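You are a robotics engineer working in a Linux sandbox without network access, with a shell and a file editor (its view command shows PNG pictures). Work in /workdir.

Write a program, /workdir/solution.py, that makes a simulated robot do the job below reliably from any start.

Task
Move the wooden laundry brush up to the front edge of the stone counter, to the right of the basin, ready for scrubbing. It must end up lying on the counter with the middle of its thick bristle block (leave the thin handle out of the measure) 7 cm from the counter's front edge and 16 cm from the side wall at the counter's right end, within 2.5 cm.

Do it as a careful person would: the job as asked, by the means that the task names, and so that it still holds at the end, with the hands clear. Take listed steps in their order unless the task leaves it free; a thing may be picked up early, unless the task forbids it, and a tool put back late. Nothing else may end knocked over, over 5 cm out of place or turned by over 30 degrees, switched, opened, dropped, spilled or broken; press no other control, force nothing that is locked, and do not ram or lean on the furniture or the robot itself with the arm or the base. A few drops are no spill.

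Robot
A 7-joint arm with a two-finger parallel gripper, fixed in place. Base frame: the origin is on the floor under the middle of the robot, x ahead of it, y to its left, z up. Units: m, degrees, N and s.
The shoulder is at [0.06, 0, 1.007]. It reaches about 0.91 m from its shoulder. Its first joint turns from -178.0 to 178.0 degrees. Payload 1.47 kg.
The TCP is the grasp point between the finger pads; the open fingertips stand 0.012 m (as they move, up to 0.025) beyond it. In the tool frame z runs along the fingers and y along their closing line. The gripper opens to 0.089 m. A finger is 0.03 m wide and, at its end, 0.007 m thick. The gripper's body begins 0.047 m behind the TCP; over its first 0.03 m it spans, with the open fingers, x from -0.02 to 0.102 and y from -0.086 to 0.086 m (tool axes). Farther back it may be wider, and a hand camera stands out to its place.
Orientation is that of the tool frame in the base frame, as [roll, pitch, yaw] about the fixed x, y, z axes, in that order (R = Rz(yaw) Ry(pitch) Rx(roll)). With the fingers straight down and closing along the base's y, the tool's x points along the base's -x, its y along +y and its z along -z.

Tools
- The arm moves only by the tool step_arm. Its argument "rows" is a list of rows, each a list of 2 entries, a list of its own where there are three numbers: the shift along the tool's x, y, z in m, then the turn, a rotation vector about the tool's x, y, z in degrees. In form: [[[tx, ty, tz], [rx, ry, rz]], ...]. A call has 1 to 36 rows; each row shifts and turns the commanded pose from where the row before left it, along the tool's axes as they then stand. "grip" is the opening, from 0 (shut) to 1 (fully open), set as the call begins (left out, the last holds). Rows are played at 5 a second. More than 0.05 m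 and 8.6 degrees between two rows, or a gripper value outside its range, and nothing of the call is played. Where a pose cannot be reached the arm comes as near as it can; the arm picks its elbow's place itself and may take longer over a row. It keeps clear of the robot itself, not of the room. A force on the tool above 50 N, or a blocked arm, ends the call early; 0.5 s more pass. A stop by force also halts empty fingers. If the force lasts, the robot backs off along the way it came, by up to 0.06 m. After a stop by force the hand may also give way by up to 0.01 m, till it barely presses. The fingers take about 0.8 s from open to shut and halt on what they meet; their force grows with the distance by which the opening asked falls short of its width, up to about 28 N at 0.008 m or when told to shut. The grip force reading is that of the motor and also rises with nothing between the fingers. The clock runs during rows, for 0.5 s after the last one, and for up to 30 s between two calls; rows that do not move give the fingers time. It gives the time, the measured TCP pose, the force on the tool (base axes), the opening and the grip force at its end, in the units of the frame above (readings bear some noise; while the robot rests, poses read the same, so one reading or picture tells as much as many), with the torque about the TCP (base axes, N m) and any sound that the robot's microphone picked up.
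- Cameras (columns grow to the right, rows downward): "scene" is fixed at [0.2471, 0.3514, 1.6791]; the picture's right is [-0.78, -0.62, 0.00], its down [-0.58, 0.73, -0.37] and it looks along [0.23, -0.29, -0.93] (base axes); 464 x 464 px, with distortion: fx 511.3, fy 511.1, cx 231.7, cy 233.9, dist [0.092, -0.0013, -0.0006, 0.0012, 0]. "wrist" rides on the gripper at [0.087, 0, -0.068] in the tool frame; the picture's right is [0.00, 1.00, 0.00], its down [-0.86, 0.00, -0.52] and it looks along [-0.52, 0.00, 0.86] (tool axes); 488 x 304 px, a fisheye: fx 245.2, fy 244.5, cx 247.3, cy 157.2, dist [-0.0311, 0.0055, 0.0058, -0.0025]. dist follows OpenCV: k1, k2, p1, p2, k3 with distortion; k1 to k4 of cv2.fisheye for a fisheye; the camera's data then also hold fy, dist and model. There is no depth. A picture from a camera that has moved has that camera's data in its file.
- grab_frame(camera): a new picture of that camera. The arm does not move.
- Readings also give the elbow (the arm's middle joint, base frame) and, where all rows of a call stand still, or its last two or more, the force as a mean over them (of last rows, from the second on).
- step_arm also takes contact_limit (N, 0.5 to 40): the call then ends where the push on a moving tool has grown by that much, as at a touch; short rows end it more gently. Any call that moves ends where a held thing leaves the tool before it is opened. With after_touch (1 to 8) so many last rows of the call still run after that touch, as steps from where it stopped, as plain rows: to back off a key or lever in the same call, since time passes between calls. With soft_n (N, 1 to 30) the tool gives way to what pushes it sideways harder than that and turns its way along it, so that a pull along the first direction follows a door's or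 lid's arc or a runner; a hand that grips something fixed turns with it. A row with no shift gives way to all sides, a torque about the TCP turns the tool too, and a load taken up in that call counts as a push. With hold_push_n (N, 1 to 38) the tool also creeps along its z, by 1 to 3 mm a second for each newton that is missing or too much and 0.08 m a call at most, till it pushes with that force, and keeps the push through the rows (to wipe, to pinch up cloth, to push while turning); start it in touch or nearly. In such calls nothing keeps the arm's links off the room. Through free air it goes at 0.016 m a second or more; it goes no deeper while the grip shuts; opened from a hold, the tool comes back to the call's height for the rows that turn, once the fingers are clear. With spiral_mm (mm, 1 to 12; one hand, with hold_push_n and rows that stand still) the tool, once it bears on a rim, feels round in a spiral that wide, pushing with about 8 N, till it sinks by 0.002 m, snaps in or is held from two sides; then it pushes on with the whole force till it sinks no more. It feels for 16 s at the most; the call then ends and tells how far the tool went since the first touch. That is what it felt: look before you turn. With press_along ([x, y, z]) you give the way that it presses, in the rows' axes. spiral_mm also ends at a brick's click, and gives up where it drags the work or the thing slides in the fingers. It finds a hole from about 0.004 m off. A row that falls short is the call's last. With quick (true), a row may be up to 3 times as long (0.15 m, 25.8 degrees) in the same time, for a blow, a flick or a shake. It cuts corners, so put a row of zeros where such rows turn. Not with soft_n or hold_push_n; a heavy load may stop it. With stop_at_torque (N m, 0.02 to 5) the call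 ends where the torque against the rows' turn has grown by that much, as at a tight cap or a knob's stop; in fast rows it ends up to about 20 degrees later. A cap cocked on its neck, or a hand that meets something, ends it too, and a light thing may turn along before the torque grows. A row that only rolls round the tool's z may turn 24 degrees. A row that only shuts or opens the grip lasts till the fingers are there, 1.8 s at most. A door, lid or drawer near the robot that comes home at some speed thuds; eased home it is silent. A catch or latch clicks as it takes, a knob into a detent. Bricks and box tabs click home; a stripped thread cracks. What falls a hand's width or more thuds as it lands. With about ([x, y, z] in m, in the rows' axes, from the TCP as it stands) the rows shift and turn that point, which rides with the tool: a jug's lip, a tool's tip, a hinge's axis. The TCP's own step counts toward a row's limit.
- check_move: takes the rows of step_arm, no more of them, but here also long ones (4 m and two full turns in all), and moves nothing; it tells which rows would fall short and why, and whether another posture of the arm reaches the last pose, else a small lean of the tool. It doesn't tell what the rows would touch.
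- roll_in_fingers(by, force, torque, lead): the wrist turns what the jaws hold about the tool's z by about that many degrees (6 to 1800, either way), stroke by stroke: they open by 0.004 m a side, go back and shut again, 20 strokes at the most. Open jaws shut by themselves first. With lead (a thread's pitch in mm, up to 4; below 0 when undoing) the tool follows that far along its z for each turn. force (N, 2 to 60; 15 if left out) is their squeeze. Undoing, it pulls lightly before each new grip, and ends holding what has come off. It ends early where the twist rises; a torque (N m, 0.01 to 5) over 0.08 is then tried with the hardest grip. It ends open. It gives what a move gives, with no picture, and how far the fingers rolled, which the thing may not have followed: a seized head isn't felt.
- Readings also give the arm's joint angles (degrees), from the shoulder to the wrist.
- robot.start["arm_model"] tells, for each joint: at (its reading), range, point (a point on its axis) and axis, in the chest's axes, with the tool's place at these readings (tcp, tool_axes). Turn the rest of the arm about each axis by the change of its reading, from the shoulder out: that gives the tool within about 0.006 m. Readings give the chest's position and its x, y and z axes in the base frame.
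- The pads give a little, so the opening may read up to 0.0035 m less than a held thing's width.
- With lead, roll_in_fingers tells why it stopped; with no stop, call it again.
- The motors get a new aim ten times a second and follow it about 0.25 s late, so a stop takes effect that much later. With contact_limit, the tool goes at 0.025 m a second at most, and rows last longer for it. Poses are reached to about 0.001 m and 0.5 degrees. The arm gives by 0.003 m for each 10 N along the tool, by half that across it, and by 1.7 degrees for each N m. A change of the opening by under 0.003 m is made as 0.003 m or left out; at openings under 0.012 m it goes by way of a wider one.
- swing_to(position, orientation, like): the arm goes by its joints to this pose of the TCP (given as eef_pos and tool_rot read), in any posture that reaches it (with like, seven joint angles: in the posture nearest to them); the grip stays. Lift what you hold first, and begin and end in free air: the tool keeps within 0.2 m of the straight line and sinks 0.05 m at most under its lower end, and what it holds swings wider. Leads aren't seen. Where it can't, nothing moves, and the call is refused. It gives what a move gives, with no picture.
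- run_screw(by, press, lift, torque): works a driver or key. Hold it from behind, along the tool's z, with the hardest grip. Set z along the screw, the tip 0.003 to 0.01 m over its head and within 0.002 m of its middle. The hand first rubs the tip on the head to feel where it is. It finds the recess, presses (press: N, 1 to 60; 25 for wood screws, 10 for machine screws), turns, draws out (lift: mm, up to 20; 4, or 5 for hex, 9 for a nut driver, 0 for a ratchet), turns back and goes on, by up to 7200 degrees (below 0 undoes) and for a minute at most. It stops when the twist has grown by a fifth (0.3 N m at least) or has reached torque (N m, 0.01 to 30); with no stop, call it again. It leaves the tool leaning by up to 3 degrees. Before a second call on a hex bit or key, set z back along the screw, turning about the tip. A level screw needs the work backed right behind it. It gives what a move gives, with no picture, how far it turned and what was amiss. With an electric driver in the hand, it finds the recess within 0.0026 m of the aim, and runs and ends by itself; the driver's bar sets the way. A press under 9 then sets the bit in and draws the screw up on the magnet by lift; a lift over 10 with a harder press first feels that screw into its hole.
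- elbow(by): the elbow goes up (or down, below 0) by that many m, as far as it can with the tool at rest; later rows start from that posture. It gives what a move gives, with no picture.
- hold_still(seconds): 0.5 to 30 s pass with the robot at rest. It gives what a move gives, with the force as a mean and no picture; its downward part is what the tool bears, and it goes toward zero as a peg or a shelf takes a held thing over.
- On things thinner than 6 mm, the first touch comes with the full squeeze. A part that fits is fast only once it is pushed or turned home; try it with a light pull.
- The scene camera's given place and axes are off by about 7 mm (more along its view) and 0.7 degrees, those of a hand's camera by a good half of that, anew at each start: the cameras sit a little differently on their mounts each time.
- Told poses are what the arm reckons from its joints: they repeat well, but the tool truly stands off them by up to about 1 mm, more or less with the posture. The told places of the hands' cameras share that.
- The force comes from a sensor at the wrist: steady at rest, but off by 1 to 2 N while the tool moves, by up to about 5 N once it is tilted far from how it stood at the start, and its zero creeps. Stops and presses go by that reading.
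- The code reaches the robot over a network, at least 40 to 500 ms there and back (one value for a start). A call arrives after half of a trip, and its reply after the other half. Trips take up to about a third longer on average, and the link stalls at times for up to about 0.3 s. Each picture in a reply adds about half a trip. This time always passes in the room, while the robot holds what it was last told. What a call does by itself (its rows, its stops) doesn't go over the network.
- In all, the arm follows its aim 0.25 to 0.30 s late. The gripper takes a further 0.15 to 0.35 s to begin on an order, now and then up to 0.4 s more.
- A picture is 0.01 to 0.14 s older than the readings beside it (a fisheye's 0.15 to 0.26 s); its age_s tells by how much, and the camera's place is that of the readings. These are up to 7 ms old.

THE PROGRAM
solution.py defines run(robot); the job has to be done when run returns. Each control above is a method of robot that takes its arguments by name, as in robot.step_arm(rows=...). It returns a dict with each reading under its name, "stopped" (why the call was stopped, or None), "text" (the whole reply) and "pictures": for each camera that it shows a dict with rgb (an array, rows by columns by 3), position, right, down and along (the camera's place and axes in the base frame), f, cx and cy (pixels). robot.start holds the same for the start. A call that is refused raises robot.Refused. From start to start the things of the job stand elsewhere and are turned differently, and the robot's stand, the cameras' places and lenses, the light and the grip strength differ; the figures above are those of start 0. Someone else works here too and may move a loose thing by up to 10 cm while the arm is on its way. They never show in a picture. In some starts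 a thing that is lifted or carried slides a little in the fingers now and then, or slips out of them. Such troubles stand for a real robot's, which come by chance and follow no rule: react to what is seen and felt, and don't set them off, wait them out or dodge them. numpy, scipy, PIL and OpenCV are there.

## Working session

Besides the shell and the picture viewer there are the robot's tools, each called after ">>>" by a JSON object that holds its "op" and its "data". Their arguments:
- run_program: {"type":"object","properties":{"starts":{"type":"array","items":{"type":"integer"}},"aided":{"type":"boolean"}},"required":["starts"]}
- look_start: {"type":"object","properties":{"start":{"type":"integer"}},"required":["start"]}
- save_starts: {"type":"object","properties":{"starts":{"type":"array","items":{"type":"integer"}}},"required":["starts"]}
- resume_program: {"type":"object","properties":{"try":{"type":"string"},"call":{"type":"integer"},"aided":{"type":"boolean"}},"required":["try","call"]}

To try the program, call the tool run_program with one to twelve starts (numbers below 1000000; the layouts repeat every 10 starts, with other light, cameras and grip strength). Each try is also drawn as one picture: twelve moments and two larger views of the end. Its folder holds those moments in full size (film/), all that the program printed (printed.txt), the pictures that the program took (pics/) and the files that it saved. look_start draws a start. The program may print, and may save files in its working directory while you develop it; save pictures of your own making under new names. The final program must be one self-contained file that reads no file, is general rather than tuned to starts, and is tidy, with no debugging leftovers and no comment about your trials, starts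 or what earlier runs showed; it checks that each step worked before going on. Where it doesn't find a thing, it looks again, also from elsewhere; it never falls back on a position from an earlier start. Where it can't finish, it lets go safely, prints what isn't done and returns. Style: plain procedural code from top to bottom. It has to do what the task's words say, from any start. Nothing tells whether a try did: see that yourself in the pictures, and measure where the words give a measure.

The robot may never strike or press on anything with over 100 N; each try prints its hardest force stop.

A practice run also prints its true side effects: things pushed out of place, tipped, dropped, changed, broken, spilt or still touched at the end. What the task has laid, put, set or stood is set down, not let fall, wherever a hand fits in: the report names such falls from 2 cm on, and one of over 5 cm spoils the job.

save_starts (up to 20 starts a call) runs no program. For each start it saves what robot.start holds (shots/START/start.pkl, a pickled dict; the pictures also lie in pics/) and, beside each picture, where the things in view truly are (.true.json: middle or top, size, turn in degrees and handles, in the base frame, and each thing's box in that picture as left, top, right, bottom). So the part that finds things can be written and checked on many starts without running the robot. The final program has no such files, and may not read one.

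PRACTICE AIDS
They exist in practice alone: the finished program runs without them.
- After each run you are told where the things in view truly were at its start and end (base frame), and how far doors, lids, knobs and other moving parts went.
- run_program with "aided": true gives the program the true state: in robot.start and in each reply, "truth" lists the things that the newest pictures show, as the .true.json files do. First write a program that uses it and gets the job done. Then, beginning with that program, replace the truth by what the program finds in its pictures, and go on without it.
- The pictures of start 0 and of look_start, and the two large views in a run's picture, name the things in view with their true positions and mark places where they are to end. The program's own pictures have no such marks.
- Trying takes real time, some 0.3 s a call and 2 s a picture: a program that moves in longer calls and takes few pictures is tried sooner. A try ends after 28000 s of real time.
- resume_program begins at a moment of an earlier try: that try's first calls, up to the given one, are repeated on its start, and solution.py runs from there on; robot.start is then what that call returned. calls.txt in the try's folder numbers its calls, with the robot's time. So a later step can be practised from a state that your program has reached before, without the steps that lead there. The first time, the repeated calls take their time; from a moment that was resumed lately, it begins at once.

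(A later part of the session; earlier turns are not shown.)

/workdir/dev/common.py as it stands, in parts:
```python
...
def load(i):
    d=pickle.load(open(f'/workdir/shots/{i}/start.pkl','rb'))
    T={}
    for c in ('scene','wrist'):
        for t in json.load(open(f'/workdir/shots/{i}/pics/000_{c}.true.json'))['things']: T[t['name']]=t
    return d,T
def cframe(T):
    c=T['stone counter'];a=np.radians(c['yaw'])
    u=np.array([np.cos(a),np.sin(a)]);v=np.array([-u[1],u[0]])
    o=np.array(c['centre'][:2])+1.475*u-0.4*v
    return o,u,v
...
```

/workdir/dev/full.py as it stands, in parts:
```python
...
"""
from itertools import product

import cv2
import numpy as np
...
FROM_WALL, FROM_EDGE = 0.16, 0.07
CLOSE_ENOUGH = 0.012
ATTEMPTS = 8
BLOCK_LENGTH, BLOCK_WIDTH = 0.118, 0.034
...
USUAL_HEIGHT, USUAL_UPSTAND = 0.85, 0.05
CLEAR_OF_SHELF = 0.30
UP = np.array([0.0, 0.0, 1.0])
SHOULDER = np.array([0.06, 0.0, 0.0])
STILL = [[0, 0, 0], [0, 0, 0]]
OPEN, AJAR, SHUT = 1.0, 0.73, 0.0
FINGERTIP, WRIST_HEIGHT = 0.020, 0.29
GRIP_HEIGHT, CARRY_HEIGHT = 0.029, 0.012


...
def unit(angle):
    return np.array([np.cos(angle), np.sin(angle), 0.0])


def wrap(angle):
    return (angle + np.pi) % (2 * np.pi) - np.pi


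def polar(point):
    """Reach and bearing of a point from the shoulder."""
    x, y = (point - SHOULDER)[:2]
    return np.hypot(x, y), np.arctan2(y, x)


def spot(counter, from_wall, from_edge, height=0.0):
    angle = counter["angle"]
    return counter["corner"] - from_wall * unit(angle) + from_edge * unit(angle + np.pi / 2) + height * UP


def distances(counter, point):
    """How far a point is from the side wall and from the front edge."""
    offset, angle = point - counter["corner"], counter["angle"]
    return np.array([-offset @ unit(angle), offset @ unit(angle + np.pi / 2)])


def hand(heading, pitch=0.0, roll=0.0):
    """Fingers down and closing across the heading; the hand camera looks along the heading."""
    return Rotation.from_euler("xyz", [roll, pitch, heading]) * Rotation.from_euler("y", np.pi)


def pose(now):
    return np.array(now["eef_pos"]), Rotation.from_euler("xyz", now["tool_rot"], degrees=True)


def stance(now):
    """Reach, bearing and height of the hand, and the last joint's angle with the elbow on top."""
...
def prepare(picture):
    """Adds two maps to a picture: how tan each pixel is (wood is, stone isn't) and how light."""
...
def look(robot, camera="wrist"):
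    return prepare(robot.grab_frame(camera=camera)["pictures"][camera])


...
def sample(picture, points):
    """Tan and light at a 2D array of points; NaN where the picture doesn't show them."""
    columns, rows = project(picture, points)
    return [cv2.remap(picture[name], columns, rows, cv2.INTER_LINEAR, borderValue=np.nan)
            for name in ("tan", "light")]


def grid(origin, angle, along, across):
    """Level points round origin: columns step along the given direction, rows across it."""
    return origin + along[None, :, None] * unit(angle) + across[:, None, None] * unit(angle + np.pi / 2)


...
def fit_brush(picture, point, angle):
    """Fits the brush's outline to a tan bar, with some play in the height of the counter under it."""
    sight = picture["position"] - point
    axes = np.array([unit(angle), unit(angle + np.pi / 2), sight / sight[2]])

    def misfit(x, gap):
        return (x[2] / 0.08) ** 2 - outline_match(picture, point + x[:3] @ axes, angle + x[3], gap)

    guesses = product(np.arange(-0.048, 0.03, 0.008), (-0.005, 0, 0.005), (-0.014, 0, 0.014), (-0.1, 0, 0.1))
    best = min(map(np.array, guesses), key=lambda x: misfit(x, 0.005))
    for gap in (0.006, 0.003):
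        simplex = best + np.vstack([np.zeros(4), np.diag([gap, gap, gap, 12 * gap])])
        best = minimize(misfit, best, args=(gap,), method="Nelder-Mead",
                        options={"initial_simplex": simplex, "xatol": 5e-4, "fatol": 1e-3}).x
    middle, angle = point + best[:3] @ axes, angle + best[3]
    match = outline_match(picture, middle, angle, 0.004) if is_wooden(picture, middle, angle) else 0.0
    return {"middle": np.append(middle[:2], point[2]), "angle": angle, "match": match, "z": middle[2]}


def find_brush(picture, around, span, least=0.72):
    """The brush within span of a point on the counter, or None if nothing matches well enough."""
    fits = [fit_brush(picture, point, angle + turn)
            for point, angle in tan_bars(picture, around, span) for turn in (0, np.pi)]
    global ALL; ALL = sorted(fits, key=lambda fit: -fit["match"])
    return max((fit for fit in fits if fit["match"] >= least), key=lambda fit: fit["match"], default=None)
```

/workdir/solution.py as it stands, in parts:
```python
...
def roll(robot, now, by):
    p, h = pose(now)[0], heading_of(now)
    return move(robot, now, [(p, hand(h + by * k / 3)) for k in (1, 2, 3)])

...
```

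```bash
cd /workdir; python3 - <<'E'
s=open('dev/full.py').read()
a=s.index('    guesses = product(');b=s.index('    middle, angle = point + best[:3]')
s=s[:a]+'''    best = np.zeros(4)
    for gap in (0.008, 0.005, 0.003):
        guesses = [np.array([along, best[1], rise, best[3]])
                   for along in np.arange(-0.048, 0.03, gap) for rise in np.arange(-0.021, 0.022, 0.007)]
        best = min(guesses + [best], key=lambda x: misfit(x, gap))
        simplex = best + np.vstack([np.zeros(4), np.diag([gap, gap, gap, 12 * gap])])
        best = minimize(misfit, best, args=(gap,), method="Nelder-Mead",
                        options={"initial_simplex": simplex, "xatol": 5e-4, "fatol": 1e-3}).x
'''+s[b:]
s=s.replace("from itertools import product\n\n","")
open('dev/full.py','w').write(s)
E
(python3 dev/t6.py runs/008_start{12,18,27,38,49} runs/009_start{10,14,23,27,30} runs/006_start{2,6,7} > dev/o1.txt &  python3 dev/t6.py shots 0 60 > dev/o2.txt; wait); cat dev/o1.txt; python3 - <<'E'
import re
for l in open('/workdir/dev/o2.txt'):
    m=re.findall(r'm([\d.]+) o([\d.]+) r([\d.]+)',l)
    if float(m[0][0])<0.84 or max(float(x[1]) for x in m)>0.68: print(l,end='')
E
```

```text
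008_start12 0.012 A(-2 -0 z2 -0d m0.87 o0.46 r0.62) C(-9 -1 z5 -1d m0.87 o0.33 r0.54) low(0 2 z-1 -1d m0.94 o0.48 r0.65) around(2 1 z0 -1d m0.75 o0.48 r0.61) end(1 1 z-4 -0d m0.93 o0.43 r0.62)
008_start18 -0.012 A(4 -9 z-18 -0d m0.88 o0.45 r0.65) C(-10 -17 z-4 -0d m0.82 o0.29 r0.55) low(7 -5 z-19 -1d m0.94 o0.28 r0.67) around(6 -5 z-14 1d m0.92 o0.32 r0.48) end(5 -7 z-16 -1d m0.93 o0.49 r0.61)
008_start27 0.012 A(2 -2 z-6 1d m0.85 o0.61 r0.55) C(8 2 z-9 -0d m0.94 o0.30 r0.58) low(6 2 z-9 -0d m0.94 o0.52 r0.50) around(7 3 z-8 -0d m0.90 o0.50 r0.57) end(6 2 z-10 -0d m0.92 o0.42 r0.62)
008_start38 -0.012 A(3 1 z-10 0d m0.88 o0.29 r0.68) C(-8 -0 z-3 4d m0.74 o0.29 r0.53) low(1 -0 z-7 -0d m0.93 o0.22 r0.70) around(0 -1 z-3 -1d m0.91 o0.35 r0.70) end(-1 -1 z-6 0d m0.92 o0.41 r0.63)
008_start49 0.012 A(-4 -7 z2 -0d m0.88 o0.63 r0.56) C(-2 -4 z-1 -1d m0.87 o0.34 r0.61) low(-1 -7 z1 -0d m0.94 o0.52 r0.61) around(1 -6 z1 -1d m0.89 o0.48 r0.64) end(-0 -6 z-1 -1d m0.93 o0.49 r0.63)
009_start10 -0.012 A(4 4 z-7 0d m0.89 o0.53 r0.59) C(25 7 z-14 0d m0.77 o0.30 r0.69) low(1 -0 z-1 0d m0.93 o0.29 r0.62) around(0 -0 z2 -1d m0.88 o0.22 r0.62) end(-1 -0 z-0 0d m0.92 o0.50 r0.62)
009_start14 0.012 A(-5 -5 z10 0d m0.87 o0.43 r0.62) C(-19 -5 z13 3d m0.79 o0.30 r0.61) low(-2 -2 z8 -0d m0.94 o0.43 r0.72) around(1 -2 z7 -0d m0.84 o0.28 r0.63) end(-2 -2 z6 -0d m0.93 o0.47 r0.63)
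009_start23 -0.012 A(8 -3 z-12 0d m0.89 o0.52 r0.61) C(0 -4 z-2 -0d m0.86 o0.25 r0.67) low(8 -3 z-10 -0d m0.94 o0.65 r0.66) around(7 -2 z-6 -1d m0.91 o0.48 r0.56) end(5 -2 z-8 -0d m0.94 o0.48 r0.62)
009_start27 0.012 A(1 -3 z-2 1d m0.85 o0.57 r0.55) C(8 1 z-8 -0d m0.94 o0.32 r0.57) low(6 2 z-8 -0d m0.94 o0.53 r0.55) around(6 2 z-8 -0d m0.88 o0.61 r0.60) end(6 1 z-9 0d m0.91 o0.36 r0.61)
009_start30 -0.012 A(7 -4 z-9 1d m0.89 o0.40 r0.67) C(3 -5 z-4 -0d m0.94 o0.28 r0.66) low(4 -5 z-5 -0d m0.94 o0.48 r0.64) around(3 -6 z-2 3d m0.85 o0.47 r0.59) end(4 -6 z-4 0d m0.93 o0.50 r0.62)
006_start2 0.012 low(-0 4 z5 -0d m0.93 o0.23 r0.65) around(0 4 z2 0d m0.83 o0.30 r0.22) end(1 4 z2 0d m0.94 o0.48 r0.63)
006_start6 -0.012 low(5 4 z-5 -0d m0.93 o0.38 r0.65) around(3 4 z-3 -0d m0.84 o0.32 r0.61) end(1 4 z-5 0d m0.92 o0.48 r0.64)
006_start7 0.012 low(2 -0 z-2 -0d m0.94 o0.57 r0.60) around(2 0 z-3 -1d m0.89 o0.46 r0.66) end(2 -0 z-6 0d m0.88 o0.52 r0.48)
8 s(-24 -25 z5 0d m0.83 o0.59 r0.57) w(-4 4 z13 -0d m0.65 o0.47 r0.45) 1.9
27 s(-1 4 z10 0d m0.94 o0.69 r0.60) w(6 -29 z17 1d m0.66 o0.49 r0.50) 1.8
31 s(5 4 z12 1d m0.91 o0.72 r0.58) w(9 -37 z18 2d m0.50 o0.40 r0.38) 1.9
34 s(-8 0 z8 1d m0.92 o0.69 r0.60) w(-290 -89 z30 -35d m0.57 o0.57 r0.00) 2.0
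38 s(5 -5 z9 -0d m0.87 o0.70 r0.57) w(-2 -12 z7 0d m0.60 o0.56 r0.43) 2.1
40 s(-236 38 z14 -35d m0.38 o0.38 r0.29) w(2 1 z-0 0d m0.92 o0.42 r0.63) 2.0
```

```bash
cd /workdir; python3 - <<'E'
s=open('dev/full.py').read()
s=s.replace('''    global ALL; ALL = sorted(fits, key=lambda fit: -fit["match"])\n''','''    global ALL; ALL = sorted(fits, key=lambda fit: -fit["match"])  #dbg\n''')
s=s.replace(''', "match": match, "z": middle[2]}''',''', "match": match}''')
s=s.replace('def find_brush(picture, around, span, least=0.72):','def find_brush(picture, around, span):')
s=s.replace('fit["match"] >= least','fit["match"] > 0.74')
s+='''

# ---------------------------------------------------------------- finding the counter

def edge_strength(picture, origin, outward, offsets, along, drop):
    """For level lines at these offsets from origin: how clearly the stone ends there, up to 1.

    Past the line the colour turns tan and, where the surface drops away, darker.
    """
    gap = 2 * (offsets[1] - offsets[0])
    wider = np.concatenate([offsets[:2] - gap, offsets, offsets[-2:] + gap])
    tan, light = sample(picture, grid(origin, outward, wider, along))
    tanner, darker = tan[:, 4:] - tan[:, :-4], light[:, :-4] - light[:, 4:]
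    if drop:
        steps = np.tanh(np.nan_to_num(tanner) / 0.15 + darker / 0.6)
        steps[np.isnan(tan[:, :-4])] = np.nan
    else:
        steps = np.tanh((tanner - 0.08 * np.abs(darker)) / 0.08)
    return np.nansum(steps, axis=0) / np.maximum(np.isfinite(steps).sum(axis=0), 0.5 * len(along))


def rough_counter(picture, point, heading):
    """The counter round a point on it, from one picture and with usual heights."""
    fronts, walls = np.arange(0.02, 0.55, 0.003), np.arange(0.02, 0.42, 0.003)
    guesses = []
    for angle in heading + np.radians(np.arange(-36, 37)):
        front = edge_strength(picture, point, angle - np.pi / 2, fronts, np.linspace(-0.2, 0.1, 40), True)
        wall = edge_strength(picture, point + USUAL_UPSTAND * UP, angle, walls, np.linspace(-0.24, 0.1, 40), False)
        corner = point + walls[wall.argmax()] * unit(angle) + fronts[front.argmax()] * unit(angle - np.pi / 2)
        guesses.append({"corner": corner, "angle": angle, "edge": front.max(), "wall": wall.max()})
    return max(guesses, key=lambda guess: guess["edge"] + guess["wall"])


def fit_line(pictures, origin, outward, along, drop, heights, turns):
    """Strength, turn, offset and height of the level line near origin on which all pictures agree."""
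    offsets = np.arange(-0.06, 0.06, 0.002)
    lines = []
    for turn in turns:
        for height in heights:
            strength = np.mean([edge_strength(picture, origin + height * UP, outward + turn, offsets, along, drop)
                                for picture in pictures], axis=0)
            lines.append((strength.max(), turn, offsets[strength.argmax()], height))
    return max(lines)


def fit_counter(pictures, counter):
    """Triangulates the front edge, then the line where the stone's upstand meets the side wall."""
    for turn_step, height_step, count in ((1.0, 0.006, 10), (0.25, 0.002, 5)):
        middle, angle = spot(counter, 0.18, 0.0), counter["angle"]
        edge, turn, offset, height = fit_line(
            pictures, middle, angle - np.pi / 2, np.linspace(-0.15, 0.13, 40), True,
            height_step * np.arange(-count, count + 1), np.radians(turn_step * np.arange(-4, 5)))
        angle += turn
        corner = middle + 0.18 * unit(angle) + offset * unit(angle - np.pi / 2) + height * UP
        counter = {"corner": corner, "angle": angle}
    wall, _, offset, _ = fit_line(pictures, corner, angle, np.linspace(0.015, 0.32, 60), False,
                                  np.arange(0.03, 0.081, 0.002), [0.0])
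    return {"corner": corner + offset * unit(angle), "angle": angle, "edge": edge, "wall": wall}


def is_clear(counter):
    return counter["edge"] > 0.45 and counter["wall"] > 0.2


# ---------------------------------------------------------------- moving

def move(robot, now, path, step=0.03, limit=10, **options):
    """Takes the hand through these poses, stopping at a push of limit newtons. True if it got there."""
    position, rotation = pose(now)
    rows = []
    for next_position, next_rotation in path:
        shift, turn = next_position - position, (rotation.inv() * next_rotation).as_rotvec()
        count = int(max(np.linalg.norm(shift) / step, np.degrees(np.linalg.norm(turn)) / 8)) + 1
        for i in range(count):
            axes = rotation * Rotation.from_rotvec(turn * i / count)
            rows.append([axes.inv().apply(shift / count).tolist(), np.degrees(turn / count).tolist()])
        position, rotation = next_position, next_rotation
    rows += [STILL, STILL]
    for i in range(0, len(rows), 36):
        now.update(robot.step_arm(rows=rows[i:i + 36], contact_limit=limit, **options))
        if now["stopped"]:
            if step > 0.003: print("stop", np.round(stance(now), 2), now["stopped"][:90])  #dbg
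            return False
    if np.linalg.norm(pose(now)[0] - position) > 0.006: print("short", np.round(stance(now), 2), now["joint angles"])  #dbg
    return (np.linalg.norm(pose(now)[0] - position) < 0.006
            and (pose(now)[1].inv() * rotation).magnitude() < np.radians(4))


def glide(robot, now, reach=None, bearing=None, height=None, twist=None):
    """Changes the given parts of the stance evenly, so that the hand goes round the shoulder."""
    start = stance(now)
    end = [old if new is None else new for old, new in zip(start, (reach, bearing, height, twist))]
    count = 1 + int(max(abs(end[1] - start[1]) / 0.15, abs(end[3] - start[3]) / 1.0))
    path = [(SHOULDER + r * unit(b) + z * UP, hand(b - t - np.pi))
            for r, b, z, t in np.linspace(start, end, count + 1)[1:]]
    return move(robot, now, path)


def draw_back(robot, now, distance):
    """Draws the hand back along its fingers."""
    position, rotation = pose(now)
    return move(robot, now, [(position + rotation.apply([0, 0, -distance]), rotation)], limit=25)


def feel_for(robot, now, position, rotation):
    """Creeps toward a pose. True if the hand met something on the way."""
    move(robot, now, [(position, rotation)], step=0.0025, limit=4)
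    return bool(now["stopped"])


def set_grip(robot, now, grip):
    now.update(robot.step_arm(rows=[STILL], grip=grip))


def holds_brush(now):
    return 0.7 * BLOCK_WIDTH < now["grip_width"] < 1.4 * BLOCK_WIDTH


def raise_elbow(robot, now):
    """True if the elbow got on top, False if the robot's own stand keeps it out to the left."""
    now.update(robot.elbow(by=0.2))
    return (np.array(now["elbow"]) - SHOULDER) @ unit(stance(now)[1] + np.pi / 2) < 0.1


# ---------------------------------------------------------------- steps of the job

def first_sight(robot, now):
    """The brush's rough place. Where the arm hides it, the hand draws in and turns for another look."""
    ahead = SHOULDER + np.array([0.35, 0.0, USUAL_HEIGHT])
    pictures = [prepare(picture) for picture in robot.start["pictures"].values()]
    for _ in range(4):
        found = [brush for brush in (find_brush(picture, ahead, 0.75) for picture in pictures) if brush]
        if found:
            return max(found, key=lambda brush: brush["match"])["middle"]
        reach, _, _, twist = stance(now)
        glide(robot, now, reach=max(reach - 0.05, min(reach, TUCKED)), twist=twist - np.sign(twist) * np.radians(15))
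        pictures = [look(robot, "scene"), look(robot, "wrist")]
    return None


def pass_wall_end(robot, now, bearing):
    """Swings the shut hand to this bearing close to the body, since the side wall's end is near."""
    set_grip(robot, now, SHUT)
    reach, _, height, twist = stance(now)
    glide(robot, now, reach=min(reach, TUCKED), height=min(height, LOW), twist=np.clip(twist, -TWIST, TWIST))
    while not raise_elbow(robot, now) and stance(now)[0] < TUCKED + 0.01:
        if not glide(robot, now, reach=stance(now)[0] + 0.015):
            break
    for _ in range(5):
        if glide(robot, now, bearing=bearing):
            return True
        glide(robot, now, reach=stance(now)[0] + (-0.02 if now["stopped"] else 0.015))
        raise_elbow(robot, now)
    return False


def go_to_overview(robot, now, point):
    """Takes the hand from its start to above the counter, short of the brush, with the wrist unwound."""
    reach, bearing = polar(point)
    reach, bearing = min(reach - 0.17, 0.46), bearing + np.radians(8)
    if stance(now)[1] < bearing - np.radians(20) and not pass_wall_end(robot, now, bearing - np.radians(20)):
        return False
    if stance(now)[1] > bearing and not glide(robot, now, height=HIGH):
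        return False
    if not glide(robot, now, twist=np.clip(stance(now)[3], -TWIST, TWIST)):
        return False
    raise_elbow(robot, now)
    if not glide(robot, now, reach=reach, bearing=bearing):
        return False
    raise_elbow(robot, now)
    set_grip(robot, now, OPEN)
    return glide(robot, now, height=USUAL_HEIGHT + 0.25, twist=np.radians(-104)) and raise_elbow(robot, now)


def survey_counter(robot, now, point):
    """Measures the counter from three views; None if its edge and the wall never show clearly."""
    reach, bearing, height, twist = stance(now)
    for inward, turn in ((0.0, 0.0), (0.04, 0.2), (0.02, -0.2), (-0.02, 0.0)):
        if not glide(robot, now, reach - inward, bearing, height, twist + turn):
            continue
        pictures = [look(robot)]
        counter = rough_counter(pictures[0], point, bearing - twist - np.pi)
        print("rough", np.round(counter["corner"], 3), round(np.degrees(counter["angle"]), 1), round(counter["edge"], 2), round(counter["wall"], 2))  #dbg
        if not is_clear(counter):
            continue
        for place, pitch in (((0.21, 0.03, 0.22), 0.0), ((0.23 + inward, 0.18, 0.11), np.radians(-12))):
            if move(robot, now, [(spot(counter, *place), hand(counter["angle"], pitch))]):
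                pictures.append(look(robot))
        counter = fit_counter(pictures, counter)
        print("fit", np.round(counter["corner"], 4), round(np.degrees(counter["angle"]), 1), round(counter["edge"], 2), round(counter["wall"], 2))  #dbg
        if len(pictures) == 3 and is_clear(counter):
            return counter
    return None


def see_brush(robot, counter):
    """The brush, if the hand camera now shows it on the counter."""
    brush = find_brush(look(robot), spot(counter, 0.22, 0.24), 0.36)
    print("see", brush and (np.round(distances(counter, brush["middle"]), 3), round(np.degrees(wrap(brush["angle"] - counter["angle"]))), round(brush["match"], 2)), round(ALL[0]["match"], 2) if ALL and not brush else "")  #dbg
    return brush if brush and distances(counter, brush["middle"]).min() > 0.01 else None


def search_brush(robot, now, counter):
    """Looks for the brush from where the hand is, then from other places over the counter."""
    brush = see_brush(robot, counter)
    for from_edge, height, turn in ((0.24, 0.17, 0), (0.10, 0.20, 0), (0.20, 0.20, -40), (0.20, 0.20, 20)):
        if brush:
            break
        move(robot, now, [(spot(counter, 0.22, from_edge, height), hand(counter["angle"] + np.radians(turn)))])
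        brush = see_brush(robot, counter)
    return brush


def grasp_pose(counter, brush, back):
    """The pose that takes the block at its middle, drawn back along the fingers by back.

    Far from the front edge the hand leans forward, to keep the wrist clear of the shelf.
    Returns the position, and the heading, pitch and roll.
    """
    heading = brush["angle"]
    if np.cos(polar(brush["middle"])[1] - heading - np.radians(105)) < 0:
        heading += np.pi
    lean = np.clip((distances(counter, brush["middle"])[1] - CLEAR_OF_SHELF) / WRIST_HEIGHT, 0, np.radians(24))
    askew = heading - counter["angle"]
    angles = heading, -lean * np.sin(askew), lean * np.cos(askew)
    return brush["middle"] + 0.02 * UP + hand(*angles).apply([0, 0, -0.009 - 0.016 * lean - back]), angles


def agrees(brush, other, distance):
    return (np.linalg.norm(brush["middle"] - other["middle"]) < distance
            and abs(wrap(brush["angle"] - other["angle"])) < np.radians(10))


def hover_over(robot, now, counter, brush):
    """Follows the brush with the open hand until two looks agree; None if it is lost from sight."""
    for _ in range(4):
        position, angles = grasp_pose(counter, brush, HOVER)
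        if not move(robot, now, [(position, hand(*angles))], grip=AJAR):
            return None
        seen = see_brush(robot, counter)
        if seen is None or agrees(seen, brush, 0.012):
            return seen
        brush = seen
    return None


def take(robot, now, counter, brush):
    """Feels for the counter with a finger on either side of the block, and grips it if it is still there."""
    above, angles = grasp_pose(counter, brush, 0.05)
    below = grasp_pose(counter, brush, -0.035)[0]
    if not (move(robot, now, [(above, hand(*angles))], limit=5) and feel_for(robot, now, below, hand(*angles))):
        return False
    print("touch", now["eef_pos"][2], now["ft_force"], "lean", np.round(np.degrees(angles[1:])))  #dbg
    if not draw_back(robot, now, 0.009) or pose(now)[0][2] > grasp_pose(counter, brush, 0.024)[0][2]:
        return False
    seen = fit_brush(look(robot), brush["middle"], brush["angle"])
    print("around", np.round(seen["middle"] - brush["middle"], 3), round(seen["match"], 2))  #dbg
    if seen["match"] < 0.6 or not agrees(seen, brush, 0.011):
        return False
    set_grip(robot, now, SHUT)
    return holds_brush(now)


def set_down(robot, now):
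    """Lowers the held brush. True once the counter bears it."""
    position, rotation = pose(now)
    return feel_for(robot, now, position - (CARRY_HEIGHT + 0.018) * UP, rotation)


def carry(robot, now, counter, brush):
    """Carries the brush just above the counter and sets it down at its place, parallel to the edge.

    If the way is blocked it is set down where it is; with nothing under it there, where it was taken.
    """
    position, rotation = pose(now)
    lifted = position + CARRY_HEIGHT * UP
    target = np.append(spot(counter, FROM_WALL, FROM_EDGE)[:2], lifted[2])
    pitch = grasp_pose(counter, brush, 0.0)[1][1]
    if move(robot, now, [(lifted, rotation)], step=0.004, limit=25) and holds_brush(now):
        move(robot, now, [(target, hand(counter["angle"], pitch))])
    if holds_brush(now) and not set_down(robot, now):
        move(robot, now, [(np.append(pose(now)[0][:2], lifted[2]), pose(now)[1]), (lifted, rotation)])
        set_down(robot, now)
    print("down", now["eef_pos"], now["grip_width"], now["ft_force"])  #dbg


def let_go(robot, now):
    set_grip(robot, now, AJAR)
    draw_back(robot, now, 0.13)


def move_brush(robot, now):
    """Does the job. Returns None when the brush is seen at its place, else what is amiss."""
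    point = first_sight(robot, now)
    if point is None:
        return "the brush was not found"
    if not go_to_overview(robot, now, point):
        return "the arm could not get over the counter"
    counter = survey_counter(robot, now, point)
    if counter is None:
        return "the counter's front edge and the side wall were not found"
    goal = spot(counter, FROM_WALL, FROM_EDGE)
    for attempts_left in range(ATTEMPTS, -1, -1):
        brush = search_brush(robot, now, counter)
        if brush is None:
            return "the brush is not to be seen on the counter"
        miss = np.linalg.norm(brush["middle"] - goal)
        if miss < CLOSE_ENOUGH:
            return None
        if attempts_left == 0:
            return f"the brush still lies {100 * miss:.1f} cm from its place"
        brush = hover_over(robot, now, counter, brush)
        if brush:
            if take(robot, now, counter, brush):
                carry(robot, now, counter, brush)
            let_go(robot, now)


def run(robot):
    now = dict(robot.start)
    try:
        amiss = move_brush(robot, now)
    except robot.Refused as refusal:
        amiss = f"a call was refused ({refusal})"
        if holds_brush(now):
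            set_down(robot, now)
            let_go(robot, now)
    print("clock", now["clock"])  #dbg
    print(f"Not done: {amiss}." if amiss else "Done: the brush lies at its place.")
'''
s=s.replace('''FINGERTIP, WRIST_HEIGHT = 0.020, 0.29
GRIP_HEIGHT, CARRY_HEIGHT = 0.029, 0.012
''','''WRIST_HEIGHT, HOVER, CARRY_HEIGHT = 0.29, 0.075, 0.012
TUCKED, LOW, HIGH, TWIST = 0.29, USUAL_HEIGHT + 0.23, USUAL_HEIGHT + 0.295, np.radians(145)
''')
open('dev/full.py','w').write(s)
E
cp dev/full.py solution.py; python3 -c "import solution"; rm -rf __pycache__
```

```text
(no output)
```

>>> {"op": "run_program", "data": {"starts": [11,25,31]}}

```text
start 11: the program ran to its end; ended at 111 s after 38 calls; force stops 0; side effects: none; picture: runs/010_start11/film.png
truly, at the start (base frame, m): wooden laundry brush middle [0.609, 0.275, 0.852], turned -35.0 degrees; stone counter middle [-0.273, 1.248, 0.837], turned -45.0 degrees; tissue middle [0.49, 0.005, 1.344], its own corners [[0.538, 0.048, 1.294], [0.443, -0.039, 1.294], [0.448, -0.038, 1.393], [0.532, 0.048, 1.394]], 7% lying open; silicone face scrubber middle [0.568, 0.019, 1.309], turned -135.0 degrees; spare key middle [0.646, 0.097, 1.291], turned -135.0 degrees; hanging tissue pack middle [0.494, 0.002, 1.568], turned -135.0 degrees
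truly, at the end (base frame, m): wooden laundry brush middle [0.437, 0.069, 0.852], turned -46.0 degrees; stone counter middle [-0.273, 1.248, 0.837], turned -45.0 degrees; silicone face scrubber middle [0.568, 0.019, 1.309], turned -135.0 degrees; tissue middle [0.49, 0.005, 1.344], its own corners [[0.538, 0.048, 1.294], [0.443, -0.039, 1.294], [0.448, -0.038, 1.393], [0.532, 0.048, 1.394]], 7% lying open; spare key middle [0.646, 0.097, 1.291], turned -135.0 degrees; pink face wash bottle middle [0.556, 0.441, 0.888], turned -95.0 degrees; dry shampoo can middle [0.73, 0.342, 0.96], turned 65.0 degrees; comb middle [0.688, 0.328, 1.199], turned 60.0 degrees; big detergent jug middle [0.116, 0.412, 0.952], turned -52.0 degrees; tooth glass middle [0.639, 0.433, 0.883], turned -45.0 degrees
truly, parts that move: sliding bathroom door slides from 0 (shut) to 658 (open) mm: 658 at the start, 658 to 658 on the way, 658 at the end; pink face wash bottle lid turns from 0 (shut) to 150 (open) degrees: 118 at the start, 118 to 118 on the way, 118 at the end; basin tap lever turns from 0 (shut) to 28 (open) degrees: -0 at the start, -0 to -0 on the way, -0 at the end
rough [ 0.481 -0.065  0.85 ] -45.4 0.81 0.6
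fit [ 0.4841 -0.0784  0.838 ] -45.6 0.79 0.45
see (array([0.196, 0.321]), 11, np.float64(0.86)) 
see (array([0.185, 0.331]), 10, np.float64(0.92)) 
see (array([0.186, 0.331]), 10, np.float64(0.93)) 
touch 0.8591 [0.8, 0.2, 0.9] lean [-1.  6.]
around [-0. -0.  0.] 0.89
down [0.4223, 0.0846, 0.8676] 0.0336 [0.3, 0.3, 0.2]
see (array([0.161, 0.068]), 0, np.float64(0.93)) 
clock 111.1
Done: the brush lies at its place.

start 25: the program ran to its end; ended at 116 s after 41 calls; force stops 0; side effects: none; picture: runs/010_start25/film.png
truly, at the start (base frame, m): wooden laundry brush middle [0.582, 0.185, 0.852], turned -35.0 degrees; stone counter middle [-0.237, 1.213, 0.837], turned -45.0 degrees; silicone face scrubber middle [0.603, -0.016, 1.309], turned -135.0 degrees
truly, at the end (base frame, m): wooden laundry brush middle [0.476, 0.036, 0.852], turned -45.0 degrees; stone counter middle [-0.237, 1.213, 0.837], turned -45.0 degrees; silicone face scrubber middle [0.603, -0.016, 1.309], turned -135.0 degrees; spare key middle [0.681, 0.062, 1.291], turned -135.0 degrees; pink face wash bottle middle [0.629, 0.368, 0.888], turned -95.0 degrees; toothbrush middle [0.722, 0.342, 0.929], turned -47.0 degrees; dry shampoo can middle [0.802, 0.27, 0.96], turned 65.0 degrees; big detergent jug middle [0.151, 0.377, 0.952], turned -52.0 degrees; tooth glass middle [0.711, 0.361, 0.883], turned -45.0 degrees
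truly, parts that move: pink face wash bottle lid turns from 0 (shut) to 150 (open) degrees: 118 at the start, 118 to 118 on the way, 118 at the end; dry shampoo nozzle slides from 0 (shut) to 4 (open) mm: -0 at the start, -0 to -0 on the way, -0 at the end
rough [ 0.515 -0.096  0.85 ] -44.9 0.9 0.56
fit [ 0.5221 -0.1089  0.838 ] -44.9 0.81 0.43
see (array([0.194, 0.248]), 10, np.float64(0.92)) 
see (array([0.189, 0.248]), 10, np.float64(0.95)) 
touch 0.8549 [0.1, 0.3, 0.8] lean [-0.  0.]
around [-0.02   0.019  0.   ] 0.14
see (array([0.21 , 0.334]), 18, np.float64(0.93)) 
see (array([0.209, 0.331]), 17, np.float64(0.94)) 
touch 0.859 [0.1, 0.4, 1.0] lean [-2.  6.]
around [ 0.    -0.001  0.   ] 0.91
down [0.4586, 0.054, 0.8799] 0.034 [-0.5, 0.0, 0.8]
see (array([0.161, 0.071]), 0, np.float64(0.93)) 
clock 116.3
Done: the brush lies at its place.

start 31: the program ran to its end; ended at 122 s after 45 calls; force stops 0; side effects: none; picture: runs/010_start31/film.png
truly, at the start (base frame, m): wooden laundry brush middle [0.609, 0.275, 0.852], turned -35.0 degrees; stone counter middle [-0.273, 1.248, 0.837], turned -45.0 degrees; tissue middle [0.49, 0.005, 1.344], its own corners [[0.538, 0.048, 1.294], [0.443, -0.039, 1.294], [0.448, -0.038, 1.393], [0.532, 0.048, 1.394]], 7% lying open; silicone face scrubber middle [0.568, 0.019, 1.309], turned -135.0 degrees
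truly, at the end (base frame, m): wooden laundry brush middle [0.436, 0.074, 0.852], turned -45.0 degrees; stone counter middle [-0.273, 1.248, 0.837], turned -45.0 degrees; silicone face scrubber middle [0.568, 0.019, 1.309], turned -135.0 degrees; tissue middle [0.49, 0.005, 1.344], its own corners [[0.538, 0.048, 1.294], [0.443, -0.039, 1.294], [0.448, -0.038, 1.393], [0.532, 0.048, 1.394]], 7% lying open; spare key middle [0.646, 0.097, 1.291], turned -135.0 degrees; pink face wash bottle middle [0.556, 0.441, 0.888], turned -95.0 degrees; dry shampoo can middle [0.73, 0.342, 0.96], turned 65.0 degrees; comb middle [0.688, 0.328, 1.199], turned 60.0 degrees; tooth glass middle [0.639, 0.433, 0.883], turned -45.0 degrees; big detergent jug middle [0.116, 0.412, 0.952], turned -52.0 degrees
truly, parts that move: sliding bathroom door slides from 0 (shut) to 658 (open) mm: 658 at the start, 658 to 658 on the way, 658 at the end; pink face wash bottle lid turns from 0 (shut) to 150 (open) degrees: 118 at the start, 118 to 118 on the way, 118 at the end; basin tap lever turns from 0 (shut) to 28 (open) degrees: -0 at the start, -0 to -0 on the way, -0 at the end; dry shampoo nozzle slides from 0 (shut) to 4 (open) mm: -0 at the start, -0 to -0 on the way, -0 at the end
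rough [ 0.485 -0.058  0.85 ] -45.5 0.81 0.6
fit [ 0.4888 -0.0789  0.83  ] -45.5 0.76 0.45
see (array([0.187, 0.326]), 11, np.float64(0.88)) 
see (array([0.181, 0.333]), 10, np.float64(0.93)) 
touch 0.8595 [0.4, -0.4, 1.0] lean [-1.  6.]
around [-0.014  0.013  0.   ] 0.09
see (array([0.2  , 0.248]), 7, np.float64(0.93)) 
see (array([0.198, 0.248]), 7, np.float64(0.94)) 
touch 0.8551 [-0.6, -0.1, 1.6] lean [-0.  0.]
around [ 0.    -0.001  0.   ] 0.9
down [0.4265, 0.0848, 0.8637] 0.0336 [-0.4, -0.2, 1.0]
see (array([0.161, 0.071]), 0, np.float64(0.93)) 
clock 121.8
Done: the brush lies at its place.
```

```bash
cd /workdir; ls runs/010_start25 runs/010_start25/film; cut -c1-170 runs/010_start25/calls.txt | tail -22; cat > dev/ev.py <<'E'
import sys,numpy as np
C={0:(-.237,1.283,-45),1:(-.273,1.248,-45)}
sys.path.insert(0,'/workdir/dev')
from common import load,cframe
for a in sys.argv[1:]:
    s,x,y,t=map(float,a.split(','));o,u,v=cframe(load(int(s)%10)[1])
    m=np.array([x,y])-0.021*np.array([np.cos(np.radians(t)),np.sin(np.radians(t))])-o
    print(int(s),'wall %.1f cm, edge %.1f cm, miss %.1f cm'%(-m@u*100,m@v*100,100*np.hypot(m@u+.16,m@v-.07)))
E
python3 dev/ev.py 11,.437,.069,-46 25,.476,.036,-45 31,.436,.074,-45
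```

```text
runs/010_start25:
calls.txt
film
film.png
pics
printed.txt
solution.py

runs/010_start25/film:
00_0s.png
01_6s.png
02_26s.png
03_36s.png
04_45s.png
05_59s.png
06_68s.png
07_82s.png
08_91s.png
09_96s.png
10_116s.png
11_116s.png
20 59.1 s step_arm
21 59.1 s grab_frame
22 62.0 s step_arm
23 68.2 s step_arm
24 69.5 s step_arm
25 69.6 s grab_frame
26 70.4 s step_arm
27 76.6 s step_arm
28 76.7 s grab_frame
29 82.2 s step_arm
30 82.2 s grab_frame
31 85.0 s step_arm
32 90.8 s step_arm
33 92.1 s step_arm
34 92.2 s grab_frame
35 94.2 s step_arm
36 96.0 s step_arm
37 107.6 s step_arm
38 108.8 s step_arm
39 110.2 s step_arm
40 116.3 s step_arm
41 116.4 s grab_frame
11 wall 16.0 cm, edge 6.9 cm, miss 0.1 cm
25 wall 16.0 cm, edge 7.2 cm, miss 0.2 cm
31 wall 16.5 cm, edge 7.1 cm, miss 0.5 cm
```

View /workdir/runs/010_start25/film.png

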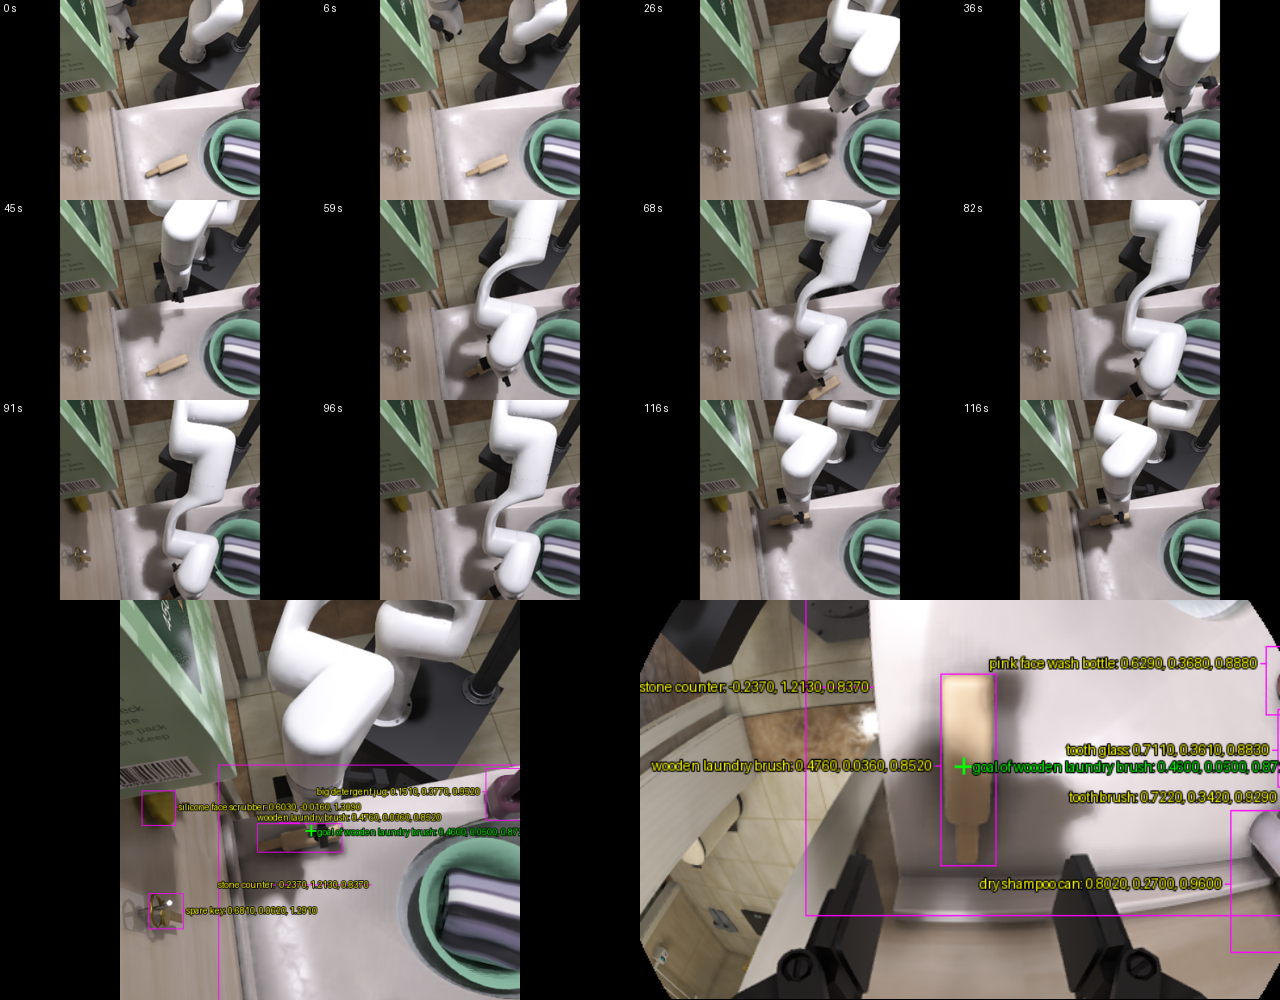

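```bash
cd /workdir; cat > solution.py <<'E'
def run(robot):
    s = robot.grab_frame(camera="wrist")
    print([t for t in s["truth"] if "brush" in t["name"] and "wood" in t["name"]])
    r = robot.step_arm(rows=[[[0,0,0.0025],[0,0,0]]]*12, contact_limit=4)
    print(r["text"])
E
```

```text
(no output)
```

>>> {"op": "resume_program", "data": {"try": "runs/010_start25", "call": 37, "aided": true}}

```text
start 25: the program ran to its end; ended at 109 s after 2 calls; force stops 0; side effects: wood brush is still touched; picture: runs/011_start25/film.png
truly, at the start (base frame, m): wooden laundry brush middle [0.582, 0.185, 0.852], turned -35.0 degrees; stone counter middle [-0.237, 1.213, 0.837], turned -45.0 degrees; silicone face scrubber middle [0.603, -0.016, 1.309], turned -135.0 degrees
truly, at the end (base frame, m): wooden laundry brush middle [0.476, 0.036, 0.852], turned -45.0 degrees; stone counter middle [-0.237, 1.213, 0.837], turned -45.0 degrees; small wash bowl middle [0.372, 0.412, 0.747], turned -45.0 degrees; striped scarf middle [0.376, 0.42, 0.742], its own corners [[0.353, 0.492, 0.731], [0.335, 0.475, 0.748], [0.332, 0.478, 0.701], [0.331, 0.476, 0.696]], 7% lying open; big detergent jug middle [0.151, 0.377, 0.952], turned -52.0 degrees; dry shampoo can middle [0.802, 0.27, 0.96], turned 65.0 degrees; silicone face scrubber middle [0.603, -0.016, 1.309], turned -135.0 degrees
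truly, parts that move: pink face wash bottle lid turns from 0 (shut) to 150 (open) degrees: 118 at the start, 118 to 118 on the way, 118 at the end; sliding bathroom door slides from 0 (shut) to 658 (open) mm: 658 at the start, 658 to 658 on the way, 658 at the end
[{'name': 'wooden laundry brush', 'centre': [0.476, 0.036, 0.853], 'size': [0.16, 0.034, 0.034], 'yaw': -45.0, 'tilt': 1, 'foot_top_z': [0.836, 0.87]}]
clock: 108.8
eef_pos: [0.4584, 0.0539, 0.8797]
tool_rot: [-179.9, 1.8, 135.3]
ft_force: [0.3, 0.4, -0.1]
moment: [-0.07, -0.01, 0.0]
grip_width: 0.034
finger_force: 27.9
joint angles: [19.6, -6.5, -11.2, 139.7, -3.9, 45.7, -124.1]
elbow: [0.08, -0.0039, 1.304]
joints allow a turn about the tool's z of: [300.0, -50.0]
chest position: [0.0001, -0.0001, 1.007]
chest axes: [[1.0, 0.0, 0.0], [0.0, 1.0, 0.0], [0.0, 0.0, 1.0]]
stopped in row 3: the force on the tool changed by as much as was asked; the commanded pose now lies on the row's line, as far along as the tool got
```

```bash
cd /workdir; cp dev/full.py solution.py
```

```text
(no output)
```

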